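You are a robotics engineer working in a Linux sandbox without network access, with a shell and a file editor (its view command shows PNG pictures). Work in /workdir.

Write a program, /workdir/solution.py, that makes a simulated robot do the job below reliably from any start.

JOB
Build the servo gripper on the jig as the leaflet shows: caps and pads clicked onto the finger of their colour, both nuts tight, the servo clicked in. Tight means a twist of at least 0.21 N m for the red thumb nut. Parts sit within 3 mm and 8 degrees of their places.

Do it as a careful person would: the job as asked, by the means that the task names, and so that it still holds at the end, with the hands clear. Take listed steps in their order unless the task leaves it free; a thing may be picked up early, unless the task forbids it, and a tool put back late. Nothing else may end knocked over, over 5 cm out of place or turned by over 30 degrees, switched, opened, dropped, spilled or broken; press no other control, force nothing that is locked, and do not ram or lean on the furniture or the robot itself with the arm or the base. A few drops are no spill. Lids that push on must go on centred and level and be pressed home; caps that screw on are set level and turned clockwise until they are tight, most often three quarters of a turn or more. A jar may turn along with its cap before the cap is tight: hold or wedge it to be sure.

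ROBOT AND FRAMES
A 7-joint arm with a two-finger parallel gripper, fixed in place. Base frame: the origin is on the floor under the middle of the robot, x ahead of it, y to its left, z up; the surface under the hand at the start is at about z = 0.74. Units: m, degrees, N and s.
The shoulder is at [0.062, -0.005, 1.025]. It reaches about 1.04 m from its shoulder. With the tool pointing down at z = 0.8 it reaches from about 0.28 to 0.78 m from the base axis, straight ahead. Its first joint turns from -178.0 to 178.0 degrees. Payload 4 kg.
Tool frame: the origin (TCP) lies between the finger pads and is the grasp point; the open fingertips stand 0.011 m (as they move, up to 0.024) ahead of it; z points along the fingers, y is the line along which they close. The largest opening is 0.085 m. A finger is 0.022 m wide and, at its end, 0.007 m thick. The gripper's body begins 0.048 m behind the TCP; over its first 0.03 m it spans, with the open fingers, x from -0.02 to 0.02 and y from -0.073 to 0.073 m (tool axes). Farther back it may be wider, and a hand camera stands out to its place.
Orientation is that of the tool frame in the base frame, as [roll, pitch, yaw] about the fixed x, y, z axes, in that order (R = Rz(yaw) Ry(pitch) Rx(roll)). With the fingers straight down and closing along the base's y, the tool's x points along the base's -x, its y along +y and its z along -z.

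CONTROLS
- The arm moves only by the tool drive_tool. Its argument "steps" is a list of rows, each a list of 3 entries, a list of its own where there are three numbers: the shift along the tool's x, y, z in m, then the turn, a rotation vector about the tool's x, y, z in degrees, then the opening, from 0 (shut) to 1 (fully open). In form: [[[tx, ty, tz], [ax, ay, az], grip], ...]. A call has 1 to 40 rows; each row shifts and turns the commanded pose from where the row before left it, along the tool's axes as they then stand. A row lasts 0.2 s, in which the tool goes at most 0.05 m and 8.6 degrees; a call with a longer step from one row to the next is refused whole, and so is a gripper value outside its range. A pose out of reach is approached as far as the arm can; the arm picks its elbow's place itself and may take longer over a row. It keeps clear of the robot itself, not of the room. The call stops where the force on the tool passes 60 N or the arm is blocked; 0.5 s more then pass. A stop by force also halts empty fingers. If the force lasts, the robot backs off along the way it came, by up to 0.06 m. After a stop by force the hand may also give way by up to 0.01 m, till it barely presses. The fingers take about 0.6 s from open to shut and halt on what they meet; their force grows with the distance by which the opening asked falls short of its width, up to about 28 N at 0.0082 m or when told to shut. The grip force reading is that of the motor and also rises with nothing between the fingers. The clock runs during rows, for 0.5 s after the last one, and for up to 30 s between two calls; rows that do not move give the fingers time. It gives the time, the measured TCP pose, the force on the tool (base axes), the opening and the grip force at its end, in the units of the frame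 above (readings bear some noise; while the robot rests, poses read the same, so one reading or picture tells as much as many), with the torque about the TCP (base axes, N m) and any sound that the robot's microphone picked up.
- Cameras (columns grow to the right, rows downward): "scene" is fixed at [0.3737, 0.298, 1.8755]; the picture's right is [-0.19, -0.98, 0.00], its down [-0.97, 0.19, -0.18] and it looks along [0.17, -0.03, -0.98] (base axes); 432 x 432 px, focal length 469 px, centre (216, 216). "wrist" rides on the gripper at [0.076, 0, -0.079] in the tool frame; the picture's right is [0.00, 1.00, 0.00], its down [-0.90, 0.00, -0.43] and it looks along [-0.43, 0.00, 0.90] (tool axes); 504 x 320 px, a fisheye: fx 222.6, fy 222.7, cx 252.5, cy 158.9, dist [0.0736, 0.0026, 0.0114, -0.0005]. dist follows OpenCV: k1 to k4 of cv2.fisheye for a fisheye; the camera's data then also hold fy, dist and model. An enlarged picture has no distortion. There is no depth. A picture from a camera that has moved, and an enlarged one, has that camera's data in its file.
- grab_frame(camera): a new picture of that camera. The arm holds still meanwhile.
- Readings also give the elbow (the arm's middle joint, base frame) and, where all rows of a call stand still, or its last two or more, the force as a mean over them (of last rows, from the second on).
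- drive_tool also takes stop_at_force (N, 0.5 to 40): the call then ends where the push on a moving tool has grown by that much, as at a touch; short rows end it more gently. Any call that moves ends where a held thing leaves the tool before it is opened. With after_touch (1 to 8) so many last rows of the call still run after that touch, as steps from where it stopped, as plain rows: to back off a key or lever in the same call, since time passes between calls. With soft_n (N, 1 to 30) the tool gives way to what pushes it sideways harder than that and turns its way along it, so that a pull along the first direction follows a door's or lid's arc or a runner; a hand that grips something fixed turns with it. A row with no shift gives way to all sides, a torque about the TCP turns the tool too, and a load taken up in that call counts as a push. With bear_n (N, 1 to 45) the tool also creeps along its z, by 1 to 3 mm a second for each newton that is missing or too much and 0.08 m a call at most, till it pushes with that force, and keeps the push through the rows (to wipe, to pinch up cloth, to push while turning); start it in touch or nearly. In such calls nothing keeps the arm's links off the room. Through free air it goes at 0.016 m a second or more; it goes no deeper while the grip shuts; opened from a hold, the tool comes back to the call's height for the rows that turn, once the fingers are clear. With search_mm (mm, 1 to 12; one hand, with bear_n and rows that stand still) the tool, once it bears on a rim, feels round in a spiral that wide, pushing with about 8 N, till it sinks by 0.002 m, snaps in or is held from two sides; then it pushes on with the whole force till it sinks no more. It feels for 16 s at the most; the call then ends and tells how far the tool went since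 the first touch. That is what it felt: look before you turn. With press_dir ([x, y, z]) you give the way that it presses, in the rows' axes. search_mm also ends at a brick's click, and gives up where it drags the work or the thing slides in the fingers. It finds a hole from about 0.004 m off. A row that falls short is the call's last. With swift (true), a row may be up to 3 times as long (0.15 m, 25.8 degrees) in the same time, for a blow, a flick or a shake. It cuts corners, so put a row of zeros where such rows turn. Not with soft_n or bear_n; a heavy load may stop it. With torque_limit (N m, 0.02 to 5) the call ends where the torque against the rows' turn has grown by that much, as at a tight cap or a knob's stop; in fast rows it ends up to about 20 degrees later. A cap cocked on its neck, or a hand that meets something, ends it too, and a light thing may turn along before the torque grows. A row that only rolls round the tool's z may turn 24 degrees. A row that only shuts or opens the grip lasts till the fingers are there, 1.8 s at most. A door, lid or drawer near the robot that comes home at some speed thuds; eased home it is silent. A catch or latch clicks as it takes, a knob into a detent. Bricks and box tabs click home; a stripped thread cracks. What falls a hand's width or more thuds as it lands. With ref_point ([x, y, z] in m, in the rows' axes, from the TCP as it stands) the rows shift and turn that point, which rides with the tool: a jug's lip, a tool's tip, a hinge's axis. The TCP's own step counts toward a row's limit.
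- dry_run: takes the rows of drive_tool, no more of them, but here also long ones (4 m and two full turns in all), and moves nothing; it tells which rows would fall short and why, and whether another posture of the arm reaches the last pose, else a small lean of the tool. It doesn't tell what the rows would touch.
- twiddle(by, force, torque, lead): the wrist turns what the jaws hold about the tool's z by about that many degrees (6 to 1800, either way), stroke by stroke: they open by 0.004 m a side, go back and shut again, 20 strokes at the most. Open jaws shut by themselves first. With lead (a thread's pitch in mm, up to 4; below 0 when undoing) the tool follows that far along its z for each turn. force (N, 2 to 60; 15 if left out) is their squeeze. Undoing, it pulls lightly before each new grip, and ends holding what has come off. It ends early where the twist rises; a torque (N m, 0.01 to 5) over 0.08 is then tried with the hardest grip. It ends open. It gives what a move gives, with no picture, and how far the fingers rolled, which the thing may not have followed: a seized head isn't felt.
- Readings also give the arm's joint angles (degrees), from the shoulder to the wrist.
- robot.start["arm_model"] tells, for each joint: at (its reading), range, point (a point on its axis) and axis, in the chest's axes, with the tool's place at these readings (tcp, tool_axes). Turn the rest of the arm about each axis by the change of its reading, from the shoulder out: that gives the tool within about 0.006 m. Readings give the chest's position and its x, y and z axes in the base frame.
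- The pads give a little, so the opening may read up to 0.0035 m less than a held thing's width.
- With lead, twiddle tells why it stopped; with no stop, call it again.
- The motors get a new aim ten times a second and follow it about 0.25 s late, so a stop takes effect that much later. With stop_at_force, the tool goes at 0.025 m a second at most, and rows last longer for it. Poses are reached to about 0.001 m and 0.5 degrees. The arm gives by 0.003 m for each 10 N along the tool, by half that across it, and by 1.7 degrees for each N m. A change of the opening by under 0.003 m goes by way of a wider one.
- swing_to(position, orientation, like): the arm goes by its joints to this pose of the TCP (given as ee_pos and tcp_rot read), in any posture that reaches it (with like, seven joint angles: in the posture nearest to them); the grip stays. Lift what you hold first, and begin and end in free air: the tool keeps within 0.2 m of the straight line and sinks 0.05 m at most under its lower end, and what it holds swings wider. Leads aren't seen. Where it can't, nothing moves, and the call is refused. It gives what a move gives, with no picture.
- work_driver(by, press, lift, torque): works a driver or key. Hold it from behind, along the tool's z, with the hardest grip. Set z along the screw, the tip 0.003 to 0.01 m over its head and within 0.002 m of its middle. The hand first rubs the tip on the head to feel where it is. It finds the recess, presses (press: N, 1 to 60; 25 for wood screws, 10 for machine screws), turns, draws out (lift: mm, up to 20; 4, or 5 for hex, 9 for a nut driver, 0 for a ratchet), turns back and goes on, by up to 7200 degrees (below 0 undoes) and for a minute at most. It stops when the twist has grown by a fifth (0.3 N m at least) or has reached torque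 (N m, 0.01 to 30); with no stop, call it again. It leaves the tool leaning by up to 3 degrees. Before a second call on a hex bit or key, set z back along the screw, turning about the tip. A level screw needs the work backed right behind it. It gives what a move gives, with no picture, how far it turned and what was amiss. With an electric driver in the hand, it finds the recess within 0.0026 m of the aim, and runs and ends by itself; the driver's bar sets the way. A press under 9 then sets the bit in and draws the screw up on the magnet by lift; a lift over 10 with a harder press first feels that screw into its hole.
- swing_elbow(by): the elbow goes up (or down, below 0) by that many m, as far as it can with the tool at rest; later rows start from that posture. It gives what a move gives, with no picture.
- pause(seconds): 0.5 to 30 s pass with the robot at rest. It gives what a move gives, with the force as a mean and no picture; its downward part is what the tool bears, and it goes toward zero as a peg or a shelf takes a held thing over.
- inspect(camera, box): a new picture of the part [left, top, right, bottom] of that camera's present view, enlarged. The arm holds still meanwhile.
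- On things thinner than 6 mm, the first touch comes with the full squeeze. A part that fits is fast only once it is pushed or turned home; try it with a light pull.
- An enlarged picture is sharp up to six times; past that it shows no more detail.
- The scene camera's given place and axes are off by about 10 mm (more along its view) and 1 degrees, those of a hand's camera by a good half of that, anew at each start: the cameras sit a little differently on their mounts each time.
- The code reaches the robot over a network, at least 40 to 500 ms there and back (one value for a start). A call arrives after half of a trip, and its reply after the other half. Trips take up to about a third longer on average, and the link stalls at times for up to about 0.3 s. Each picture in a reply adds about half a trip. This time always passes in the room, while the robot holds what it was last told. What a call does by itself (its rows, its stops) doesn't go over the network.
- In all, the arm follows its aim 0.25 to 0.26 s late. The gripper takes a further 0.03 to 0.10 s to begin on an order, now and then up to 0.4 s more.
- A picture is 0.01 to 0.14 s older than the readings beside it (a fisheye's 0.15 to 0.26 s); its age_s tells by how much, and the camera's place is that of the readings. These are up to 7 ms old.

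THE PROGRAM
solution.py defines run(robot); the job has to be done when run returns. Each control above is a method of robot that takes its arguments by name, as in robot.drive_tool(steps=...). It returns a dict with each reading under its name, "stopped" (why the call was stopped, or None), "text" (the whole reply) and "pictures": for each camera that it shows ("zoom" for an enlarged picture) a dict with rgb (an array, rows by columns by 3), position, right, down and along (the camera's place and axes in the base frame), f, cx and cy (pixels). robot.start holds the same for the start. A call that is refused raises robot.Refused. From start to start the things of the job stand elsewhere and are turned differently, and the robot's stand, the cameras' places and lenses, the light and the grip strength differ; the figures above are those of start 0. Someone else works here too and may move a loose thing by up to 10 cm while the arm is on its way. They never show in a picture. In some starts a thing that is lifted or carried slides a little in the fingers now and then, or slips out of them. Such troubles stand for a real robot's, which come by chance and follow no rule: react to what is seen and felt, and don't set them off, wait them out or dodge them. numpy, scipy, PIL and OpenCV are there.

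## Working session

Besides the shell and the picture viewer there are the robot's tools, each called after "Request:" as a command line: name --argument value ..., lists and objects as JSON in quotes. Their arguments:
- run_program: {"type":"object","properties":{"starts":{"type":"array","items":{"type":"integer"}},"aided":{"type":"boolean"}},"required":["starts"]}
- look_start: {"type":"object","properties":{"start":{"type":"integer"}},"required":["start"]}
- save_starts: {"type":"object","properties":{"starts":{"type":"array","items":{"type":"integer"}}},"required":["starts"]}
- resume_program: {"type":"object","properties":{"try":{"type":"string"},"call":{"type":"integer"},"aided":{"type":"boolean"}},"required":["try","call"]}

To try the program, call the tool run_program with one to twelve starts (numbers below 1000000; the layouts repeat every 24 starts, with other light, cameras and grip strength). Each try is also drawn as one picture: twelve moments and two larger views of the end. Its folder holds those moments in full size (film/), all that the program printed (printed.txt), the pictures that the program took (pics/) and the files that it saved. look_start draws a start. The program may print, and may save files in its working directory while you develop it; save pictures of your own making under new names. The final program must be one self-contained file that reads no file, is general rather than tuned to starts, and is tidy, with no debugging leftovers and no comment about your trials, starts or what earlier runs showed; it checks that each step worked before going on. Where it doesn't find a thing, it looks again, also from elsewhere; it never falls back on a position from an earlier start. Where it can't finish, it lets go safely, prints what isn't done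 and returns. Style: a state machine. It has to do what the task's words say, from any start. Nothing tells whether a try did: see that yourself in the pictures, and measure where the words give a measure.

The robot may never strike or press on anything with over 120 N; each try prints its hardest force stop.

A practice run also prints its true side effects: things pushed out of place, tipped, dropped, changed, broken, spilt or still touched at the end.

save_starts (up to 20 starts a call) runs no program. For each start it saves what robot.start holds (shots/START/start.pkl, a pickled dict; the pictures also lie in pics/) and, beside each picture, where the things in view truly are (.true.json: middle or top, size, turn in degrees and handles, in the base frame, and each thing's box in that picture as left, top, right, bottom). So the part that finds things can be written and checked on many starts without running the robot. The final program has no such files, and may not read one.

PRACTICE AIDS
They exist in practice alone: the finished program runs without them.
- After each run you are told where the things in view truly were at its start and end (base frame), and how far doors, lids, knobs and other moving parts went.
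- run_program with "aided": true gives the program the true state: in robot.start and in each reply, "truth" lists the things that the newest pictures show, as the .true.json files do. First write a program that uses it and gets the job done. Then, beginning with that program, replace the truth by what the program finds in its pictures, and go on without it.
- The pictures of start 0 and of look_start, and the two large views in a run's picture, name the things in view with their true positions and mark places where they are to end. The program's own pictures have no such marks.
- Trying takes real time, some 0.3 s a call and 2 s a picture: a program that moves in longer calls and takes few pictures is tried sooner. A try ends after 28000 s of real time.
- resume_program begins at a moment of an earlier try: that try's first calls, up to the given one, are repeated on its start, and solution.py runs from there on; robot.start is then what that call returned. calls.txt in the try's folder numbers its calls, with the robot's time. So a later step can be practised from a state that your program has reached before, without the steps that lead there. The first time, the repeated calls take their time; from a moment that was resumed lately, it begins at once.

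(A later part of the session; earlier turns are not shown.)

Request:
run_program --starts '[0,1,3,4,5,6]' --aided true

```text
start 0: the program ran to its end; ended at 1181 s after 620 calls; force stops 0; side effects: none; picture: runs/013_start0/film.png
truly, at the start (base frame, m): black palm plate middle [0.524, 0.331, 0.759], turned -77.0 degrees; orange finger middle [0.503, -0.003, 0.754], turned -93.0 degrees; orange gear arm middle [0.719, 0.017, 0.745], turned 7.0 degrees; white link middle [0.65, -0.093, 0.745], turned -99.0 degrees; green finger middle [0.612, 0.562, 0.754], turned -94.0 degrees; green gear arm middle [0.73, 0.421, 0.745], turned -143.0 degrees; white link middle [0.79, 0.548, 0.745], turned 115.0 degrees; brass pinion middle [0.535, -0.206, 0.749], turned -95.0 degrees; blue cover plate middle [0.565, 0.437, 0.747], turned -85.0 degrees; metal spacer middle [0.732, -0.114, 0.746], turned -107.0 degrees; metal spacer middle [0.61, -0.032, 0.746], turned -174.0 degrees; orange retaining cap middle [0.628, 0.017, 0.747], turned 168.0 degrees; orange retaining cap middle [0.451, -0.105, 0.747], turned 32.0 degrees; orange fingertip pad middle [0.464, 0.25, 0.75], turned -45.0 degrees; green retaining cap middle [0.427, -0.149, 0.747], turned 113.0 degrees; green retaining cap middle [0.829, -0.116, 0.747], turned 62.0 degrees
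truly, at the end (base frame, m): black palm plate middle [0.585, 0.17, 0.767], turned -90.0 degrees; orange finger middle [0.669, 0.108, 0.762], turned -90.0 degrees; orange gear arm middle [0.587, 0.126, 0.764], turned -91.0 degrees; white link middle [0.644, 0.22, 0.764], turned -115.0 degrees; green finger middle [0.67, 0.232, 0.762], turned -90.0 degrees; green gear arm middle [0.588, 0.213, 0.764], turned -90.0 degrees; white link middle [0.644, 0.12, 0.764], turned -65.0 degrees; blue cover plate middle [0.585, 0.17, 0.777], turned -90.0 degrees; orange retaining cap middle [0.607, 0.09, 0.776], turned -175.0 degrees; orange retaining cap middle [0.657, 0.091, 0.776], turned 64.0 degrees; orange fingertip pad middle [0.723, 0.125, 0.769], turned -90.0 degrees; green retaining cap middle [0.608, 0.249, 0.776], turned 171.0 degrees; green retaining cap middle [0.658, 0.249, 0.776], turned 88.0 degrees; green fingertip pad middle [0.724, 0.215, 0.769], turned -89.0 degrees; red thumb nut middle [0.505, 0.17, 0.786], turned 151.0 degrees; red thumb nut middle [0.665, 0.17, 0.786], turned -146.0 degrees
    find_jig calibrate survey
    0 palm @37: approach pick insert
    1 green finger @59: approach pick park approach pick insert
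    2 orange finger @97: approach pick approach approach pick insert
    3 green gear arm @130: approach pick park approach pick insert
    4 orange gear arm @168: approach pick insert
    5 pinion @192: approach pick insert
    6 link @215: approach pick insert
   REFUSED swing_to it found no way there; nothing moved
    7 link @235: approach pick park unwind recover(the arm can't get back to its usual posture) unwind approach pick insert
    8 green pad @273: approach pick insert
    9 orange pad @295: approach pick insert
    10 green cap @317: approach pick insert
    11 green cap @340: approach pick park approach pick insert
    12 orange cap @380: approach pick insert
    13 orange cap @402: approach pick insert
    14 spacer @424: approach pick insert
    15 spacer @445: approach pick insert
    16 cover @466: approach pick insert
   #535 980s d14 F[-0.3 0.7 -0.3] Tz -0.12 g26.8 rel[0.4 0.2 0.0 -0.1 -0.2 79.2] q7 -53 stopped in row 12: the torque grew by the amount asked; the commanded pose is now the measured one
   #538 996s twiddle F[0.6 0.2 0.2] Tz 0.00 g41.1 rel[-1.4 1.1 0.4 0.0 -0.2 -13.6] q7 1 fingers rolled: 11.0 / strokes: 2 / stopped: the twist at the wrist rose to the torque asked for
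    17 thumb nut @490: approach pick insert screw tighten
   #588 1119s d13 F[0.3 -0.3 0.5] Tz 0.00 g26.9 rel[-1.0 0.1 0.9 0.1 0.1 55.1] q7 -34 stopped in row 13: the torque grew by the amount asked; the commanded pose is now the measured one
   #591 1133s twiddle F[0.5 -1.0 -0.5] Tz -0.01 g40.9 rel[-0.9 1.2 0.5 0.1 0.1 -16.0] q7 -9 fingers rolled: 12.0 / strokes: 2 / stopped: the twist at the wrist rose to the torque asked for
    18 thumb nut @543: unwind approach pick insert screw tighten
    19 servo @596: approach pick insert
The gripper is built.
    20 end @619: finish
END done 20 calls 620 pics 80 real 1948

start 1: the program ran to its end; ended at 1163 s after 586 calls; force stops 0; side effects: none; picture: runs/013_start1/film.png
truly, at the start (base frame, m): black palm plate middle [0.225, 0.515, 0.759], turned -47.0 degrees; orange finger middle [0.444, 0.188, 0.754], turned -45.0 degrees; orange gear arm middle [0.52, 0.311, 0.745], turned -63.0 degrees; white link middle [0.647, 0.372, 0.745], turned 101.0 degrees; green finger middle [0.067, 0.655, 0.754], turned -43.0 degrees; green gear arm middle [0.348, 0.681, 0.745], turned -153.0 degrees; white link middle [0.304, 0.805, 0.745], turned 146.0 degrees; brass pinion middle [0.599, 0.153, 0.749], turned 61.0 degrees; blue cover plate middle [0.14, 0.591, 0.747], turned -56.0 degrees; metal spacer middle [0.417, 0.277, 0.746], turned -51.0 degrees; metal spacer middle [0.583, 0.089, 0.746], turned 131.0 degrees; orange retaining cap middle [0.654, 0.115, 0.747], turned -90.0 degrees; orange fingertip pad middle [0.234, 0.317, 0.75], turned -111.0 degrees; green retaining cap middle [0.396, 0.232, 0.747], turned -109.0 degrees; green retaining cap middle [0.542, 0.178, 0.747], turned 143.0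 degrees; green fingertip pad middle [0.515, 0.142, 0.75], turned -19.0 degrees
truly, at the end (base frame, m): black palm plate middle [0.364, 0.393, 0.767], turned -45.0 degrees; orange finger middle [0.468, 0.408, 0.762], turned -45.0 degrees; orange gear arm middle [0.396, 0.364, 0.764], turned -45.0 degrees; white link middle [0.371, 0.469, 0.764], turned 111.0 degrees; green finger middle [0.379, 0.496, 0.762], turned -45.0 degrees; green gear arm middle [0.335, 0.425, 0.764], turned -44.0 degrees; white link middle [0.441, 0.399, 0.764], turned -20.0 degrees; brass pinion middle [0.345, 0.362, 0.768], turned 100.0 degrees; blue cover plate middle [0.365, 0.393, 0.777], turned -45.0 degrees; orange retaining cap middle [0.471, 0.388, 0.776], turned 113.0 degrees; orange retaining cap middle [0.436, 0.352, 0.776], turned -59.0 degrees; orange fingertip pad middle [0.494, 0.458, 0.769], turned -45.0 degrees; green retaining cap middle [0.324, 0.464, 0.776], turned -78.0 degrees; green retaining cap middle [0.359, 0.5, 0.776], turned -173.0 degrees; green fingertip pad middle [0.43, 0.523, 0.769], turned -45.0 degrees; red thumb nut middle [0.421, 0.449, 0.786], turned 142.0 degrees
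 460 1013] q7 -176 out of reach, approached as far as the arm can: row 1 (row 1: joint 7 at its end (1 is at the shoulder); short by 0.005 m and 0.0 degrees)
   #577 1153s d16 F[0.1 0.6 1.7] Tz 0.01 g85.1 at[550 461 1016] q7 -176 out of reach, approached as far as the arm can: row 1 (row 1: joint 7 at its end (1 is at the shoulder); short by 0.016 m and 0.0 degrees)
   #578 1154s d5 F[0.0 -0.1 0.0] Tz 0.00 g85.1 at[550 460 1017] q7 -175 out of reach, approached as far as the arm can: row 1 (row 1: joint 7 at its end (1 is at the shoulder); short by 0.006 m and 0.0 degrees)
   #579 1155s d16 F[-0.6 -0.2 0.1] Tz 0.00 g85.1 at[549 460 1019] q7 -175 out of reach, approached as far as the arm can: row 1 (row 1: joint 7 at its end (1 is at the shoulder); short by 0.015 m and 0.0 degrees)
   #580 1156s d5 F[-0.7 -0.2 0.3] Tz -0.02 g85.1 at[549 459 1022] q7 -175 out of reach, approached as far as the arm can: row 1 (row 1: joint 7 at its end (1 is at the shoulder); short by 0.005 m and 0.0 degrees)
   #581 1157s d16 F[0.4 0.4 0.2] Tz 0.01 g85.1 at[549 458 1023] q7 -176 out of reach, approached as far as the arm can: row 1 (row 1: joint 7 at its end (1 is at the shoulder); short by 0.012 m and 0.0 degrees)
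   #582 1158s d5 F[-0.4 0.0 0.8] Tz 0.01 g85.1 at[548 459 1026] q7 -176 out of reach, approached as far as the arm can: row 1 (row 1: joint 7 at its end (1 is at the shoulder); short by 0.006 m and 0.0 degrees)
   #583 1159s d15 F[-0.4 -0.6 -0.4] Tz -0.01 g85.1 at[548 459 1026] q7 -175 out of reach, approached as far as the arm can: row 1 (row 1: joint 7 at its end (1 is at the shoulder); short by 0.013 m and 0.0 degrees)
   #584 1160s d5 F[0.1 0.0 0.5] Tz -0.01 g85.1 at[548 458 1028] q7 -176 out of reach, approached as far as the arm can: row 1 (row 1: joint 7 at its end (1 is at the shoulder); short by 0.006 m and 0.0 degrees)
   #585 1162s d15 F[0.0 -0.7 -0.3] Tz 0.02 g85.1 at[548 458 1030] q7 -176 out of reach, approached as far as the arm can: row 1 (row 1: joint 7 at its end (1 is at the shoulder); short by 0.011 m and 0.0 degrees)
Stopped: out of reach. Not fitted: thumb nut, servo.
    18 thumb nut @512: approach pick lost approach pick lost approach pick approach search search search search approach search approach unwind recover(out of reach) unwind recover(out of reach) unwind recover(out of reach) unwind recover(out of reach) unwind recover(out of reach) unwind recover(out of reach) unwind give_up(out of reach)
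END done 18 calls 586 pics 88 real 1701

start 3: the program ran to its end; ended at 1188 s after 662 calls; force stops 0; side effects: none; picture: runs/013_start3/film.png
truly, at the start (base frame, m): black palm plate middle [0.237, 0.512, 0.759], turned -48.0 degrees; orange finger middle [0.494, 0.238, 0.754], turned -34.0 degrees; orange gear arm middle [0.609, 0.369, 0.745], turned 80.0 degrees; white link middle [0.741, 0.177, 0.745], turned -87.0 degrees; green finger middle [0.028, 0.651, 0.754], turned 77.0 degrees; green gear arm middle [0.305, 0.736, 0.745], turned 70.0 degrees; white link middle [0.209, 0.809, 0.745], turned 11.0 degrees; brass pinion middle [0.674, 0.142, 0.749], turned -155.0 degrees; blue cover plate middle [0.168, 0.614, 0.747], turned -43.0 degrees; metal spacer middle [0.814, 0.351, 0.746], turned -45.0 degrees; metal spacer middle [0.691, 0.422, 0.746], turned 163.0 degrees; orange retaining cap middle [0.445, 0.289, 0.747], turned -147.0 degrees; orange retaining cap middle [0.622, 0.053, 0.747], turned 50.0 degrees; orange fingertip pad middle [0.712, 0.492, 0.75], turned -91.0 degrees; green retaining cap middle [0.763, 0.405, 0.747], turned -106.0 degrees; green retaining cap middle [0.606, 0.102, 0.747], turned -114.0 degrees
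truly, at the end (base frame, m): black palm plate middle [0.399, 0.428, 0.767], turned -45.0 degrees; orange finger middle [0.503, 0.444, 0.762], turned -45.0 degrees; orange gear arm middle [0.432, 0.399, 0.764], turned -45.0 degrees; white link middle [0.406, 0.505, 0.764], turned -70.0 degrees; green finger middle [0.415, 0.532, 0.762], turned -45.0 degrees; green gear arm middle [0.37, 0.461, 0.764], turned -45.0 degrees; white link middle [0.476, 0.435, 0.764], turned -20.0 degrees; blue cover plate middle [0.4, 0.428, 0.777], turned -45.0 degrees; orange retaining cap middle [0.472, 0.388, 0.776], turned -147.0 degrees; orange retaining cap middle [0.507, 0.423, 0.776], turned 96.0 degrees; orange fingertip pad middle [0.529, 0.494, 0.769], turned -45.0 degrees; green retaining cap middle [0.395, 0.536, 0.776], turned -80.0 degrees; green retaining cap middle [0.359, 0.5, 0.776], turned -53.0 degrees; green fingertip pad middle [0.465, 0.558, 0.769], turned -45.0 degrees; red thumb nut middle [0.456, 0.485, 0.786], turned -159.0 degrees; red thumb nut middle [0.343, 0.371, 0.786], turned -128.0 degrees
pproach pick insert
    5 pinion @160: approach pick insert
   #211 353s d3 F[-0.7 -1.0 0.8] Tz 0.01 g17.8 rel[-0.7 -0.9 0.7 -0.4 -0.4 -0.8] q7 55 the tool went since the first touch: [-0.0005, -0.0004, -0.0154] / stopped in row 3: it sank and bears again, or is held from two sides; the commanded pose is now the measured one
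    6 link @182: approach pick insert insert
    7 link @216: approach pick park approach pick insert
    8 green pad @253: approach pick insert
    9 orange pad @275: approach pick park approach pick insert insert
   #338 555s d3 F[-0.2 0.6 0.9] Tz 0.01 g15.8 rel[-0.8 0.3 0.4 0.2 -0.4 0.0] q7 12 heard: snap / STOP3
    10 green cap @321: approach pick insert
   #378 617s d3 F[0.4 -0.6 0.6] Tz 0.00 g16.0 rel[-1.2 -0.2 0.7 -0.2 -0.3 -0.2] q7 6 heard: snap / STOP3
    11 green cap @344: approach pick park approach pick insert
   #400 650s d3 F[0.5 -0.4 0.1] Tz -0.03 g15.9 rel[-0.3 -0.2 0.2 -0.1 0.1 0.2] q7 8 heard: snap / STOP3
    12 orange cap @384: approach pick insert
    13 orange cap @406: approach pick insert
    14 spacer @428: approach pick park approach pick insert
    15 spacer @461: approach pick park approach pick insert insert
    16 cover @500: approach pick insert
   #564 962s d14 F[0.0 -0.6 -0.4] Tz 0.01 g27.3 rel[-1.8 -0.9 1.4 0.2 -0.5 57.4] q7 -49 stopped in row 13: the torque grew by the amount asked; the commanded pose is now the measured one
   #567 977s twiddle F[0.8 0.7 0.3] Tz 0.00 g41.4 rel[-2.1 0.6 1.4 0.2 -0.3 -36.4] q7 5 fingers rolled: 2.0 / strokes: 2 / stopped: the twist at the wrist rose to the torque asked for
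    17 thumb nut @520: approach pick insert screw tighten
   #624 1117s d14 F[-1.5 -2.2 -1.0] Tz -0.05 g27.1 rel[-1.6 1.1 1.1 0.2 -0.3 -108.1] q7 84 stopped in row 6: the torque grew by the amount asked; the commanded pose is now the measured one
   #627 1132s twiddle F[0.5 -0.7 0.3] Tz 0.01 g41.4 rel[-1.5 0.7 0.9 0.3 -0.7 -110.4] q7 84 fingers rolled: 11.0 / strokes: 2 / stopped: the twist at the wrist rose to the torque asked for
    18 thumb nut @572: unwind approach pick insert screw tighten
   #655 1177s d3 F[-0.2 0.4 1.5] Tz 0.01 g28.2 rel[-1.8 0.7 0.9 0.1 0.7 0.2] q7 -2 the tool went since the first touch: [-0.0006, -0.0021, -0.0056] / heard: snap / stopped in row 3: it sank and bears again, or is held from two sides; the commanded pose is now the measured one
    19 servo @632: approach pick insert insert
The gripper is built.
    20 end @661: finish
END done 20 calls 662 pics 83 real 2007

start 4: the program ran to its end; ended at 1164 s after 630 calls; force stops 0; side effects: none; picture: runs/013_start4/film.png
truly, at the start (base frame, m): black palm plate middle [0.322, 0.455, 0.759], turned -45.0 degrees; orange finger middle [0.501, 0.19, 0.754], turned -44.0 degrees; orange gear arm middle [0.745, 0.251, 0.745], turned -141.0 degrees; white link middle [0.686, 0.077, 0.745], turned -163.0 degrees; green finger middle [0.148, 0.565, 0.754], turned -28.0 degrees; green gear arm middle [0.405, 0.589, 0.745], turned 152.0 degrees; white link middle [0.351, 0.745, 0.745], turned -95.0 degrees; brass pinion middle [0.63, 0.152, 0.749], turned 139.0 degrees; blue cover plate middle [0.249, 0.501, 0.747], turned -42.0 degrees; metal spacer middle [0.598, 0.247, 0.746], turned -53.0 degrees; metal spacer middle [0.697, 0.316, 0.746], turned 42.0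 degrees; orange retaining cap middle [0.727, 0.012, 0.747], turned -36.0 degrees; orange fingertip pad middle [0.653, 0.348, 0.75], turned 146.0 degrees; green retaining cap middle [0.7, 0.158, 0.747], turned -144.0 degrees; green retaining cap middle [0.662, -0.049, 0.747], turned 68.0 degrees; green fingertip pad middle [0.784, 0.146, 0.75], turned 115.0 degrees
truly, at the end (base frame, m): black palm plate middle [0.47, 0.357, 0.767], turned -45.0 degrees; orange finger middle [0.574, 0.372, 0.762], turned -45.0 degrees; orange gear arm middle [0.503, 0.328, 0.764], turned -45.0 degrees; white link middle [0.477, 0.434, 0.764], turned -70.0 degrees; green finger middle [0.486, 0.461, 0.762], turned -45.0 degrees; green gear arm middle [0.442, 0.39, 0.764], turned -45.0 degrees; white link middle [0.547, 0.364, 0.764], turned 160.0 degrees; blue cover plate middle [0.47, 0.357, 0.777], turned -45.0 degrees; orange retaining cap middle [0.542, 0.317, 0.776], turned -40.0 degrees; orange retaining cap middle [0.578, 0.352, 0.776], turned -8.0 degrees; orange fingertip pad middle [0.6, 0.423, 0.769], turned 136.0 degrees; green retaining cap middle [0.43, 0.429, 0.776], turned -113.0 degrees; green retaining cap middle [0.465, 0.464, 0.776], turned 112.0 degrees; green fingertip pad middle [0.536, 0.487, 0.769], turned 136.0 degrees; red thumb nut middle [0.414, 0.301, 0.786], turned -133.0 degrees; red thumb nut middle [0.527, 0.414, 0.786], turned 80.0 degrees
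    find_jig calibrate survey
    0 palm @37: approach pick insert
    1 green finger @60: approach pick insert
    2 orange finger @83: approach pick approach approach pick insert
    3 green gear arm @118: approach pick insert
    4 orange gear arm @139: approach pick park approach pick insert
    5 pinion @174: approach pick insert
    6 link @197: approach pick insert
    7 link @219: approach pick park approach pick insert
    8 green pad @251: approach pick park approach pick insert
    9 orange pad @287: approach pick insert
    10 green cap @312: approach pick insert
    11 green cap @335: approach pick insert
    12 orange cap @357: approach pick insert
    13 orange cap @379: approach pick insert
    14 spacer @401: approach pick insert
    15 spacer @425: approach pick park approach pick insert
    16 cover @461: approach pick insert insert
   #536 939s d14 F[-1.9 -1.3 -0.9] Tz -0.05 g26.9 rel[-1.0 0.4 1.3 0.5 -0.6 69.0] q7 -62 stopped in row 14: the torque grew by the amount asked; the commanded pose is now the measured one
   #539 954s twiddle F[1.6 -0.3 -0.6] Tz -0.02 g41.2 rel[-0.8 0.8 1.8 0.6 -0.0 -37.6] q7 -2 fingers rolled: 2.0 / strokes: 2 / stopped: the twist at the wrist rose to the torque asked for
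    17 thumb nut @490: approach pick insert screw tighten
   #588 1078s d14 F[0.4 -0.5 0.1] Tz -0.07 g27.2 rel[-1.0 0.6 0.8 0.2 0.0 84.2] q7 -42 stopped in row 14: the torque grew by the amount asked; the commanded pose is now the measured one
   #591 1094s twiddle F[0.5 -0.1 0.3] Tz 0.00 g41.8 rel[-1.2 -0.9 -0.0 0.2 0.5 -47.6] q7 38 fingers rolled: 27.0 / strokes: 2 / stopped: the twist at the wrist rose to the torque asked for
    18 thumb nut @544: unwind approach pick insert screw tighten
   #623 1153s d3 F[-1.0 -1.2 0.1] Tz 0.00 g27.8 rel[-0.0 -0.4 0.6 -0.0 0.5 -0.3] q7 10 heard: snap / STOP3
    19 servo @596: approach pick park approach pick insert
The gripper is built.
    20 end @629: finish
END done 20 calls 630 pics 82 real 1973

start 5: the program ran to its end; ended at 1113 s after 619 calls; force stops 0; side effects: none; picture: runs/013_start5/film.png
truly, at the start (base frame, m): black palm plate middle [0.183, 0.471, 0.759], turned -36.0 degrees; orange finger middle [0.442, 0.219, 0.754], turned -45.0 degrees; orange gear arm middle [0.566, 0.341, 0.745], turned -50.0 degrees; white link middle [0.631, 0.153, 0.745], turned 35.0 degrees; green finger middle [0.008, 0.591, 0.754], turned 152.0 degrees; green gear arm middle [0.305, 0.668, 0.745], turned 143.0 degrees; white link middle [0.145, 0.66, 0.745], turned 11.0 degrees; brass pinion middle [0.713, 0.291, 0.749], turned 37.0 degrees; blue cover plate middle [0.279, 0.801, 0.747], turned 134.0 degrees; metal spacer middle [0.54, 0.117, 0.746], turned -132.0 degrees; metal spacer middle [0.654, 0.344, 0.746], turned -121.0 degrees; orange retaining cap middle [0.213, 0.374, 0.747], turned -44.0 degrees; orange retaining cap middle [0.708, 0.176, 0.747], turned -5.0 degrees; orange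 fingertip pad middle [0.332, 0.212, 0.75], turned -70.0 degrees; green retaining cap middle [0.636, 0.287, 0.747], turned 166.0 degrees; green retaining cap middle [0.553, 0.077, 0.747], turned -157.0 degrees
truly, at the end (base frame, m): black palm plate middle [0.364, 0.393, 0.767], turned -45.0 degrees; orange finger middle [0.468, 0.408, 0.762], turned -45.0 degrees; orange gear arm middle [0.397, 0.363, 0.764], turned -45.0 degrees; white link middle [0.441, 0.399, 0.764], turned -20.0 degrees; green finger middle [0.38, 0.497, 0.762], turned -45.0 degrees; green gear arm middle [0.335, 0.425, 0.764], turned -45.0 degrees; white link middle [0.37, 0.469, 0.764], turned 110.0 degrees; blue cover plate middle [0.364, 0.392, 0.777], turned -45.0 degrees; orange retaining cap middle [0.471, 0.388, 0.776], turned -43.0 degrees; orange retaining cap middle [0.436, 0.352, 0.776], turned 26.0 degrees; orange fingertip pad middle [0.494, 0.458, 0.769], turned -46.0 degrees; green retaining cap middle [0.324, 0.465, 0.776], turned -166.0 degrees; green retaining cap middle [0.359, 0.5, 0.776], turned -115.0 degrees; green fingertip pad middle [0.43, 0.523, 0.769], turned -46.0 degrees; red thumb nut middle [0.42, 0.449, 0.786], turned -44.0 degrees; red thumb nut middle [0.308, 0.336, 0.786], turned 80.0 degrees
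 approach pick insert
    2 orange finger @81: approach pick insert
    3 green gear arm @102: approach pick insert
    4 orange gear arm @125: approach pick insert
    5 pinion @145: approach pick park approach pick insert
    6 link @179: approach pick insert
    7 link @199: approach pick insert
    8 green pad @218: approach pick insert
    9 orange pad @239: approach pick insert
    10 green cap @261: approach pick insert
    11 green cap @282: approach pick insert
    12 orange cap @305: approach pick insert
    13 orange cap @328: approach pick insert
    14 spacer @348: approach pick insert
    15 spacer @371: approach pick insert
   #422 689s d3 F[1.0 0.4 1.8] Tz 0.01 g56.2 rel[2.4 -0.3 -3.4 -0.4 0.9 -0.6] q7 -19 the tool went since the first touch: [0.0003, 0.0004, -0.0153] / stopped in row 3: it sank and bears again, or is held from two sides; the commanded pose is now the measured one
   #436 723s d3 F[2.8 4.4 4.0] Tz -0.82 g56.2 rel[2.9 0.2 -2.3 0.3 0.8 -1.9] q7 -17 the tool went since the first touch: [0.0006, 0.0001, -0.0008]
    16 cover @390: approach pick park approach pick insert insert insert insert
   #487 838s d13 F[0.1 1.2 0.6] Tz -0.10 g27.5 rel[1.7 -1.3 -0.1 0.6 -0.2 101.2] q7 -63 stopped in row 13: the torque grew by the amount asked; the commanded pose is now the measured one
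   #490 853s twiddle F[-0.1 0.7 -0.7] Tz -0.04 g41.2 rel[1.7 1.0 -1.1 0.0 0.4 0.3] q7 -17 fingers rolled: 11.0 / strokes: 2 / stopped: the twist at the wrist rose to the torque asked for
    17 thumb nut @441: approach pick insert screw tighten
   #542 968s d14 F[2.3 -2.0 -0.1] Tz -0.11 g27.4 rel[0.7 0.3 0.0 0.1 -0.0 141.3] q7 148 stopped in row 2: the torque grew by the amount asked; the commanded pose is now the measured one
   #545 982s twiddle F[0.9 0.5 0.1] Tz 0.04 g41.0 rel[0.5 -0.2 -0.7 0.0 0.1 130.7] q7 154 fingers rolled: 11.0 / strokes: 2 / stopped: the twist at the wrist rose to the torque asked for
    18 thumb nut @495: approach pick insert screw tighten
   #561 1018s d16 F[-0.4 -0.7 -0.2] Tz 0.01 g0.2 at[349 370 833] q7 2 stopped in row 16: the held thing left the tool; the commanded pose is now the measured one
Stopped: no servo is found that the hand can take. Not fitted: servo.
    19 servo @550: unwind approach pick lost search search search search search search search search search search search search search search search search search search search give_up(no servo is found that the hand can take)
END done 19 calls 619 pics 95 real 1985

start 6: the program ran to its end; ended at 1106 s after 614 calls; force stops 0; side effects: none; picture: runs/013_start6/film.png
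truly, at the start (base frame, m): black palm plate middle [0.309, 0.35, 0.759], turned -39.0 degrees; orange finger middle [0.479, 0.118, 0.754], turned -83.0 degrees; orange gear arm middle [0.723, 0.247, 0.745], turned -30.0 degrees; white link middle [0.853, 0.13, 0.745], turned -132.0 degrees; green finger middle [0.179, 0.517, 0.754], turned 25.0 degrees; green gear arm middle [0.419, 0.519, 0.745], turned -9.0 degrees; white link middle [0.369, 0.636, 0.745], turned 103.0 degrees; brass pinion middle [0.698, 0.067, 0.749], turned 99.0 degrees; blue cover plate middle [0.261, 0.422, 0.747], turned -47.0 degrees; metal spacer middle [0.834, 0.04, 0.746], turned 120.0 degrees; metal spacer middle [0.62, 0.224, 0.746], turned -145.0 degrees; orange retaining cap middle [0.575, 0.18, 0.747], turned 124.0 degrees; orange retaining cap middle [0.791, 0.077, 0.747], turned 128.0 degrees; orange fingertip pad middle [0.634, -0.078, 0.75], turned 57.0 degrees; green retaining cap middle [0.329, 0.233, 0.747], turned -128.0 degrees; green retaining cap middle [0.71, 0.122, 0.747], turned -175.0 degrees
truly, at the end (base frame, m): black palm plate middle [0.47, 0.287, 0.767], turned -45.0 degrees; orange finger middle [0.574, 0.302, 0.762], turned -45.0 degrees; orange gear arm middle [0.502, 0.257, 0.764], turned -45.0 degrees; white link middle [0.547, 0.293, 0.764], turned -20.0 degrees; green finger middle [0.486, 0.39, 0.762], turned -45.0 degrees; green gear arm middle [0.441, 0.319, 0.764], turned -45.0 degrees; white link middle [0.476, 0.363, 0.764], turned 110.0 degrees; blue cover plate middle [0.47, 0.286, 0.777], turned -45.0 degrees; orange retaining cap middle [0.542, 0.246, 0.776], turned 138.0 degrees; orange retaining cap middle [0.577, 0.282, 0.776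], turned 153.0 degrees; orange fingertip pad middle [0.6, 0.352, 0.769], turned 135.0 degrees; green retaining cap middle [0.43, 0.358, 0.776], turned -128.0 degrees; green retaining cap middle [0.465, 0.393, 0.776], turned -147.0 degrees; green fingertip pad middle [0.536, 0.416, 0.769], turned 135.0 degrees; red thumb nut middle [0.526, 0.343, 0.786], turned -128.0 degrees; red thumb nut middle [0.413, 0.23, 0.786], turned -98.0 degrees
t
    5 pinion @153: approach pick insert
    6 link @175: approach pick insert
    7 link @195: approach pick park approach pick insert
    8 green pad @231: approach pick insert
    9 orange pad @255: approach pick insert
    10 green cap @278: approach pick insert
    11 green cap @303: approach pick insert
    12 orange cap @327: approach pick insert
    13 orange cap @350: approach pick park approach pick insert
    14 spacer @389: approach pick insert
    15 spacer @409: approach pick park approach pick insert
    16 cover @442: approach approach pick insert
   #511 865s d13 F[0.1 0.3 0.7] Tz 0.04 g27.2 rel[0.4 0.5 0.7 0.1 -0.2 53.0] q7 -29 stopped in row 11: the torque grew by the amount asked; the commanded pose is now the measured one
   #514 882s twiddle F[-0.1 -0.2 0.5] Tz 0.02 g41.8 rel[0.3 0.5 0.7 0.1 0.2 14.3] q7 -24 fingers rolled: 39.0 / strokes: 2 / stopped: the twist at the wrist rose to the torque asked for
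    17 thumb nut @467: approach pick insert screw tighten
   #565 1000s d14 F[-0.3 -2.1 0.2] Tz 0.06 g27.3 rel[-1.2 -0.2 1.7 -0.9 -0.2 160.2] q7 141 stopped in row 2: the torque grew by the amount asked; the commanded pose is now the measured one
   #568 1014s twiddle F[-0.3 0.2 0.0] Tz 0.00 g41.7 rel[-1.3 -0.1 1.8 -0.7 -0.0 146.1] q7 149 fingers rolled: 2.0 / strokes: 2 / stopped: the twist at the wrist rose to the torque asked for
    18 thumb nut @519: approach pick insert screw tighten
   #576 1035s d25 F[-0.3 -0.6 -0.6] Tz 0.01 g84.8 at[788 267 1038] q7 -20 out of reach, approached as far as the arm can: row 15 (row 15: joint 4 at its end (1 is at the shoulder); short by 0.012 m and 1.0 degrees)
   #577 1036s d5 F[0.3 0.1 -0.6] Tz -0.02 g84.8 at[787 266 1046] q7 -19 out of reach, approached as far as the arm can: row 2 (row 2: joint 4 at its end (1 is at the shoulder); short by 0.009 m and 0.0 degrees)
   #578 1038s d12 F[-0.6 -0.3 0.5] Tz -0.02 g84.8 at[798 261 1046] q7 -11 out of reach, approached as far as the arm can: row 2 (row 2: joint 4 at its end (1 is at the shoulder); short by 0.008 m and 4.0 degrees)
   #579 1039s d5 F[-0.7 0.2 -0.7] Tz -0.02 g84.8 at[796 261 1052] q7 -11 out of reach, approached as far as the arm can: row 2 (row 2: joint 4 at its end (1 is at the shoulder); short by 0.008 m and 0.0 degrees)
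    19 servo @573: unwind approach recover(out of reach) approach recover(out of reach) approach pick park approach pick insert
The gripper is built.
    20 end @613: finish
END done 20 calls 614 pics 80 real 1895
```

```bash
cd /workdir; grep -c "left the tool" runs/013*/detail.txt; grep -h "left the tool" runs/013*/detail.txt | cut -c1-150; sed -n '/== 18/,$p' runs/013_start1/detail.txt | cut -c1-170 | head -100
```

```text
runs/013_start0/detail.txt:0
runs/013_start1/detail.txt:2
runs/013_start3/detail.txt:0
runs/013_start4/detail.txt:0
runs/013_start5/detail.txt:1
runs/013_start6/detail.txt:0
   #522 1046s d25 F[0.5 -0.4 0.5] Tz -0.03 g0.0 at[486 506 848] aim[0.0 0.0 0.0 0.0 0.0 0.0] q7 107 stopped in row 8: the held thing left the tool; th
   #534 1069s d3 F[0.8 0.4 1.7] Tz 0.04 g0.0 at[552 469 798] aim[0.0 0.0 0.0 0.0 0.0 0.0] q7 -10 stopped in row 1: the held thing left the tool; the c
   #561 1018s d16 F[-0.4 -0.7 -0.2] Tz 0.01 g0.2 at[349 370 833] aim[0.0 0.0 0.0 0.0 0.0 0.0] q7 2 stopped in row 16: the held thing left the tool; th
== 18 thumb nut call 512 clock 1024.6 real 1554 q [ 38.  47. -25.  74.  20.  63.  -3.]
  choose
  approach
   #513 1031s d21 F[-0.1 0.6 1.3] Tz 0.00 g85.3 at[521 538 846] aim[0.3 0.1 -0.4 0.1 0.0 0.2] q7 137 
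   #514 1032s pause F[-0.6 0.1 0.0] Tz -0.01 g85.3 at[521 538 846] aim[0.4 0.2 -0.2 0.1 0.0 0.2] q7 137 
    settle pic73 share 0.98 score 0.92 at 7.82 213.20 moved 0.6
  pick builds=True cost 2.4 lean 0 twist 145 open 38 hold [0 0]
   #516 1034s d5 F[-0.8 -0.1 -0.2] Tz -0.01 g37.6 rel[-0.1 0.0 -75.0 0.1 0.0 0.1] aim[-0.1 0.0 -0.0 0.1 0.0 0.1] q7 136 
   #517 1038s d12 F[0.2 0.1 -0.6] Tz 0.00 g37.6 rel[-0.8 -1.3 -14.9 0.1 0.0 0.2] aim[-0.2 -0.4 0.2 0.0 0.0 0.1] q7 133 
   #518 1039s d1 F[0.0 0.4 -0.4] Tz 0.02 g37.6 rel[0.6 0.2 -14.9 0.1 0.0 0.1] aim[0.6 0.2 0.6 0.1 0.0 0.1] q7 133 
   #519 1041s d7 F[-0.3 -0.3 0.1] Tz 0.00 g37.6 rel[0.9 1.1 -0.4 0.1 0.0 0.1] aim[0.9 1.1 -0.4 0.1 0.0 0.1] q7 133 
   #520 1042s d1 F[-0.5 -0.3 1.1] Tz 0.00 g27.4 rel[0.9 1.2 -0.7 0.1 0.0 0.1] aim[0.9 1.2 -0.7 0.1 0.0 0.1] q7 133 
   #521 1044s d4 F[0.1 -0.6 -1.0] Tz 0.02 g27.4 rel[0.4 1.2 -24.3 0.1 0.0 0.1] aim[0.4 1.2 0.7 0.1 0.0 0.1] q7 134 
  carry_over
   #522 1046s d25 F[0.5 -0.4 0.5] Tz -0.03 g0.0 at[486 506 848] aim[0.0 0.0 0.0 0.0 0.0 0.0] q7 107 stopped in row 8: the held thing left the tool; the commanded pose is 
  lost
   #523 1048s d3 F[0.2 0.5 -0.1] Tz 0.01 g0.0 at[487 506 918] aim[-0.2 -0.7 -0.7 -0.0 -0.1 -0.1] q7 110 
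   #524 1049s d1 F[0.4 0.1 0.5] Tz -0.01 g84.7 at[487 505 918] aim[-0.3 -0.9 -0.2 0.1 -0.0 -0.1] q7 110 
  choose
  approach
   #526 1056s d23 F[0.1 -0.6 -0.1] Tz -0.01 g84.7 at[550 468 846] aim[0.6 1.0 -0.9 -0.1 0.0 -0.2] q7 -6 
   #527 1057s pause F[0.3 0.5 -0.1] Tz 0.02 g84.7 at[548 469 846] aim[-0.1 0.1 -0.8 -0.1 0.0 -0.2] q7 -6 
    settle pic75 share 0.61 score 0.91 at 79.27 187.21 moved 0.3
  pick builds=True cost 3.2 lean 0 twist -3 open 37 hold [0 0]
   #529 1060s d5 F[0.2 0.3 0.0] Tz 0.01 g37.1 rel[-0.1 0.6 -75.8 -0.1 0.0 -0.2] aim[-0.1 0.6 -0.8 -0.1 0.0 -0.2] q7 -10 
   #530 1063s d12 F[0.4 -0.2 -0.2] Tz 0.01 g37.1 rel[0.1 0.3 -14.7 -0.1 0.0 -0.2] aim[0.1 0.3 0.8 -0.1 0.0 -0.2] q7 -10 
   #531 1065s d7 F[-0.3 -0.1 0.4] Tz 0.02 g37.1 rel[0.4 -0.2 0.8 -0.1 0.0 -0.2] aim[0.4 -0.2 0.8 -0.1 0.0 -0.2] q7 -10 
   #532 1067s d1 F[-0.1 -0.2 0.6] Tz 0.02 g27.1 rel[0.3 -0.7 1.1 -0.1 0.0 -0.2] aim[0.3 -0.7 1.1 -0.1 0.0 -0.2] q7 -10 
   #533 1068s d4 F[0.6 -0.8 -0.2] Tz -0.01 g0.0 rel[-0.3 0.0 -25.1 -0.1 0.0 -0.2] aim[0.0 0.0 0.0 0.0 0.0 0.0] q7 -10 
  lost
   #534 1069s d3 F[0.8 0.4 1.7] Tz 0.04 g0.0 at[552 469 798] aim[0.0 0.0 0.0 0.0 0.0 0.0] q7 -10 stopped in row 1: the held thing left the tool; the commanded pose is now
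   #535 1071s d1 F[-0.1 0.0 0.5] Tz 0.05 g85.2 at[552 468 796] aim[-0.7 0.5 2.0 0.1 -0.2 -0.0] q7 -10 
  choose
  approach
   #537 1074s d8 F[0.8 -0.5 0.2] Tz -0.01 g85.2 at[549 464 843] aim[-0.5 0.2 2.8 0.1 -0.1 0.2] q7 -6 
   #538 1076s pause F[0.7 -0.8 0.0] Tz 0.00 g85.2 at[549 464 842] aim[-0.5 0.2 2.9 0.1 -0.1 0.2] q7 -6 
    settle pic77 share 0.50 score 0.71 at 83.53 181.33 moved 3.2
  pick builds=True cost 6.2 lean 0 twist -6 open 30 hold [0 0]
   #540 1078s d6 F[0.5 0.0 0.4] Tz -0.02 g29.4 rel[-0.2 -0.3 -72.5 0.1 -0.0 -0.0] aim[-0.2 -0.3 2.5 0.1 -0.0 -0.0] q7 -13 
   #541 1082s d12 F[0.4 -0.5 -1.5] Tz 0.00 g29.4 rel[-1.3 0.2 -11.8 0.1 -0.1 -0.1] aim[-0.4 0.0 1.1 0.0 -0.0 -0.0] q7 -14 
   #542 1083s d2 F[0.1 -0.4 -0.8] Tz 0.02 g29.4 rel[0.5 0.3 -14.0 0.1 -0.0 -0.1] aim[0.5 0.3 1.5 0.1 -0.0 -0.1] q7 -13 
   #543 1085s d7 F[-0.4 -0.8 0.4] Tz 0.04 g29.4 rel[0.5 0.4 -0.4 0.1 -0.1 -0.0] aim[0.5 0.4 -0.4 0.1 -0.1 -0.0] q7 -14 
   #544 1086s d1 F[-0.2 -1.3 -0.1] Tz -0.02 g16.3 rel[0.4 0.4 -0.1 0.1 -0.1 -0.0] aim[0.4 0.4 -0.1 0.1 -0.1 -0.0] q7 -14 
   #545 1088s d1 F[0.2 -0.6 -0.1] Tz 0.04 g30.6 rel[0.4 0.4 -0.1 0.1 -0.1 -0.0] aim[0.4 0.4 -0.1 0.1 -0.1 -0.0] q7 -14 
   #546 1089s d4 F[0.4 -1.3 0.5] Tz 0.02 g30.6 rel[1.0 0.0 -75.0 0.1 -0.0 -0.1] aim[1.0 0.0 -0.0 0.1 -0.0 -0.1] q7 -12 
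  choose
  approach
   #547 1096s d27 F[-0.8 0.3 0.1] Tz 0.01 g85.1 at[552 462 845] aim[-0.5 0.0 0.1 0.0 0.2 -0.1] q7 -175 
   #548 1097s pause F[0.3 0.7 -0.1] Tz 0.01 g85.1 at[552 462 846] aim[-0.5 -0.1 -0.1 0.0 0.2 -0.1] q7 -175 
    settle pic78 share 0.39 score 0.71 at 83.99 177.87 moved 3.5
  choose
  search
   #551 1106s d34 F[0.9 0.0 -0.4] Tz 0.00 g85.1 at[436 450 961] aim[1.3 -0.3 -0.9 -0.2 -0.1 0.2] q7 11 
   #552 1107s pause F[0.2 0.2 0.1] Tz 0.00 g85.1 at[436 450 961] aim[1.2 -0.3 -0.9 -0.2 -0.1 0.2] q7 11 
  choose
  search
   #554 1111s d9 F[-0.6 0.4 0.6] Tz -0.01 g85.1 at[536 350 959] aim[1.1 -0.0 1.3 -0.1 -0.1 -0.1] q7 15 
   #555 1112s pause F[0.2 -0.2 -0.5] Tz 0.01 g85.1 at[536 350 960] aim[1.1 -0.0 1.1 -0.1 -0.1 -0.1] q7 15 
  choose
  search
   #557 1116s d11 F[-0.4 -0.4 0.3] Tz -0.01 g85.1 at[357 373 962] aim[1.7 1.2 -1.3 -0.0 -0.2 0.1] q7 7 
   #558 1117s pause F[-0.1 -0.1 -0.6] Tz -0.01 g85.1 at[357 373 962] aim[1.7 1.2 -1.2 -0.0 -0.2 0.1] q7 7 
  choose
  search
   #560 1121s d10 F[-0.6 -0.6 0.1] Tz 0.03 g85.1 at[460 269 961] aim[1.5 -1.1 -0.8 0.2 -0.1 -0.2] q7 11 
   #561 1122s pause F[-0.6 -1.0 -0.1] Tz 0.02 g85.1 at[460 269 961] aim[1.5 -1.1 -0.8 0.2 -0.1 -0.2] q7 11 
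  choose
  approach
   #563 1127s d15 F[-0.5 -0.3 -0.3] Tz 0.00 g85.1 at[548 463 845] aim[1.5 -0.2 0.1 -0.1 0.0 -0.1] q7 8 
   #564 1128s pause F[-0.3 -0.4 0.0] Tz -0.01 g85.1 at[548 463 846] aim[1.5 0.1 -0.3 -0.1 0.0 0.0] q7 8 
    settle pic84 share 0.45 score 0.68 at 83.02 175.91 moved 1.3
  choose
  search
   #566 1134s d17 F[-0.2 0.0 0.5] Tz -0.01 g85.1 at[346 534 960] aim[0.5 0.6 0.2 -0.2 -0.1 0.1] q7 11 
   #567 1135s pause F[-0.2 1.5 -0.8] Tz -0.02 g85.1 at[346 534 960] aim[0.5 0.6 0.3 -0.1 -0.1 0.1] q7 11 
  choose
  approach
   #569 1143s d33 F[1.1 -0.1 -0.6] Tz -0.01 g85.1 at[549 460 846] aim[-0.5 -0.0 -0.1 0.0 0.2 -0.0] q7 -161 
   #570 1144s pause F[-0.9 0.5 -1.0] Tz 0.03 g85.1 at[550 460 845] aim[-0.8 -0.8 -0.0 0.0 0.1 -0.0] q7 -161 
    settle pic86 share 0.44 score 0.84 at 82.96 178.31 moved 0.4
  choose
  unwind
   #573 1148s d21 F[0.0 0.4 0.1] Tz 0.02 g85.1 at[551 462 1007] aim[0.0 0.0 0.0 0.0 0.0 0.0] q7 -176 out of reach, approached as far as the arm can: row 6 (row 6: joint 7
  recover
   #574 1149s d5 F[1.7 0.1 -1.0] Tz 0.02 g85.1 at[551 461 1009] aim[0.0 0.0 0.0 0.0 0.0 0.0] q7 -176 out of reach, approached as far as the arm can: row 1 (row 1: joint 7
  choose
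  unwind
   #575 1150s d16 F[0.1 0.5 0.4] Tz -0.05 g85.1 at[550 461 1011] aim[0.0 0.0 0.0 0.0 0.0 0.0] q7 -176 out of reach, approached as far as the arm can: row 1 (row 1: joint 
  recover
   #576 1152s d5 F[0.6 0.2 -0.5] Tz 0.04 g85.1 at[550 460 1013] aim[0.0 0.0 0.0 0.0 0.0 0.0] q7 -176 out of reach, approached as far as the arm can: row 1 (row 1: joint 7
  choose
  unwind
   #577 1153s d16 F[0.1 0.6 1.7] Tz 0.01 g85.1 at[550 461 1016] aim[0.0 0.0 0.0 0.0 0.0 0.0] q7 -176 out of reach, approached as far as the arm can: row 1 (row 1: joint 7
  recover
   #578 1154s d5 F[0.0 -0.1 0.0] Tz 0.00 g85.1 at[550 460 1017] aim[0.0 0.0 0.0 0.0 0.0 0.0] q7 -175 out of reach, approached as far as the arm can: row 1 (row 1: joint 7
  choose
  unwind
   #579 1155s d16 F[-0.6 -0.2 0.1] Tz 0.00 g85.1 at[549 460 1019] aim[0.0 0.0 0.0 0.0 0.0 0.0] q7 -175 out of reach, approached as far as the arm can: row 1 (row 1: joint
  recover
   #580 1156s d5 F[-0.7 -0.2 0.3] Tz -0.02 g85.1 at[549 459 1022] aim[0.0 0.0 0.0 0.0 0.0 0.0] q7 -175 out of reach, approached as far as the arm can: row 1 (row 1: joint
```

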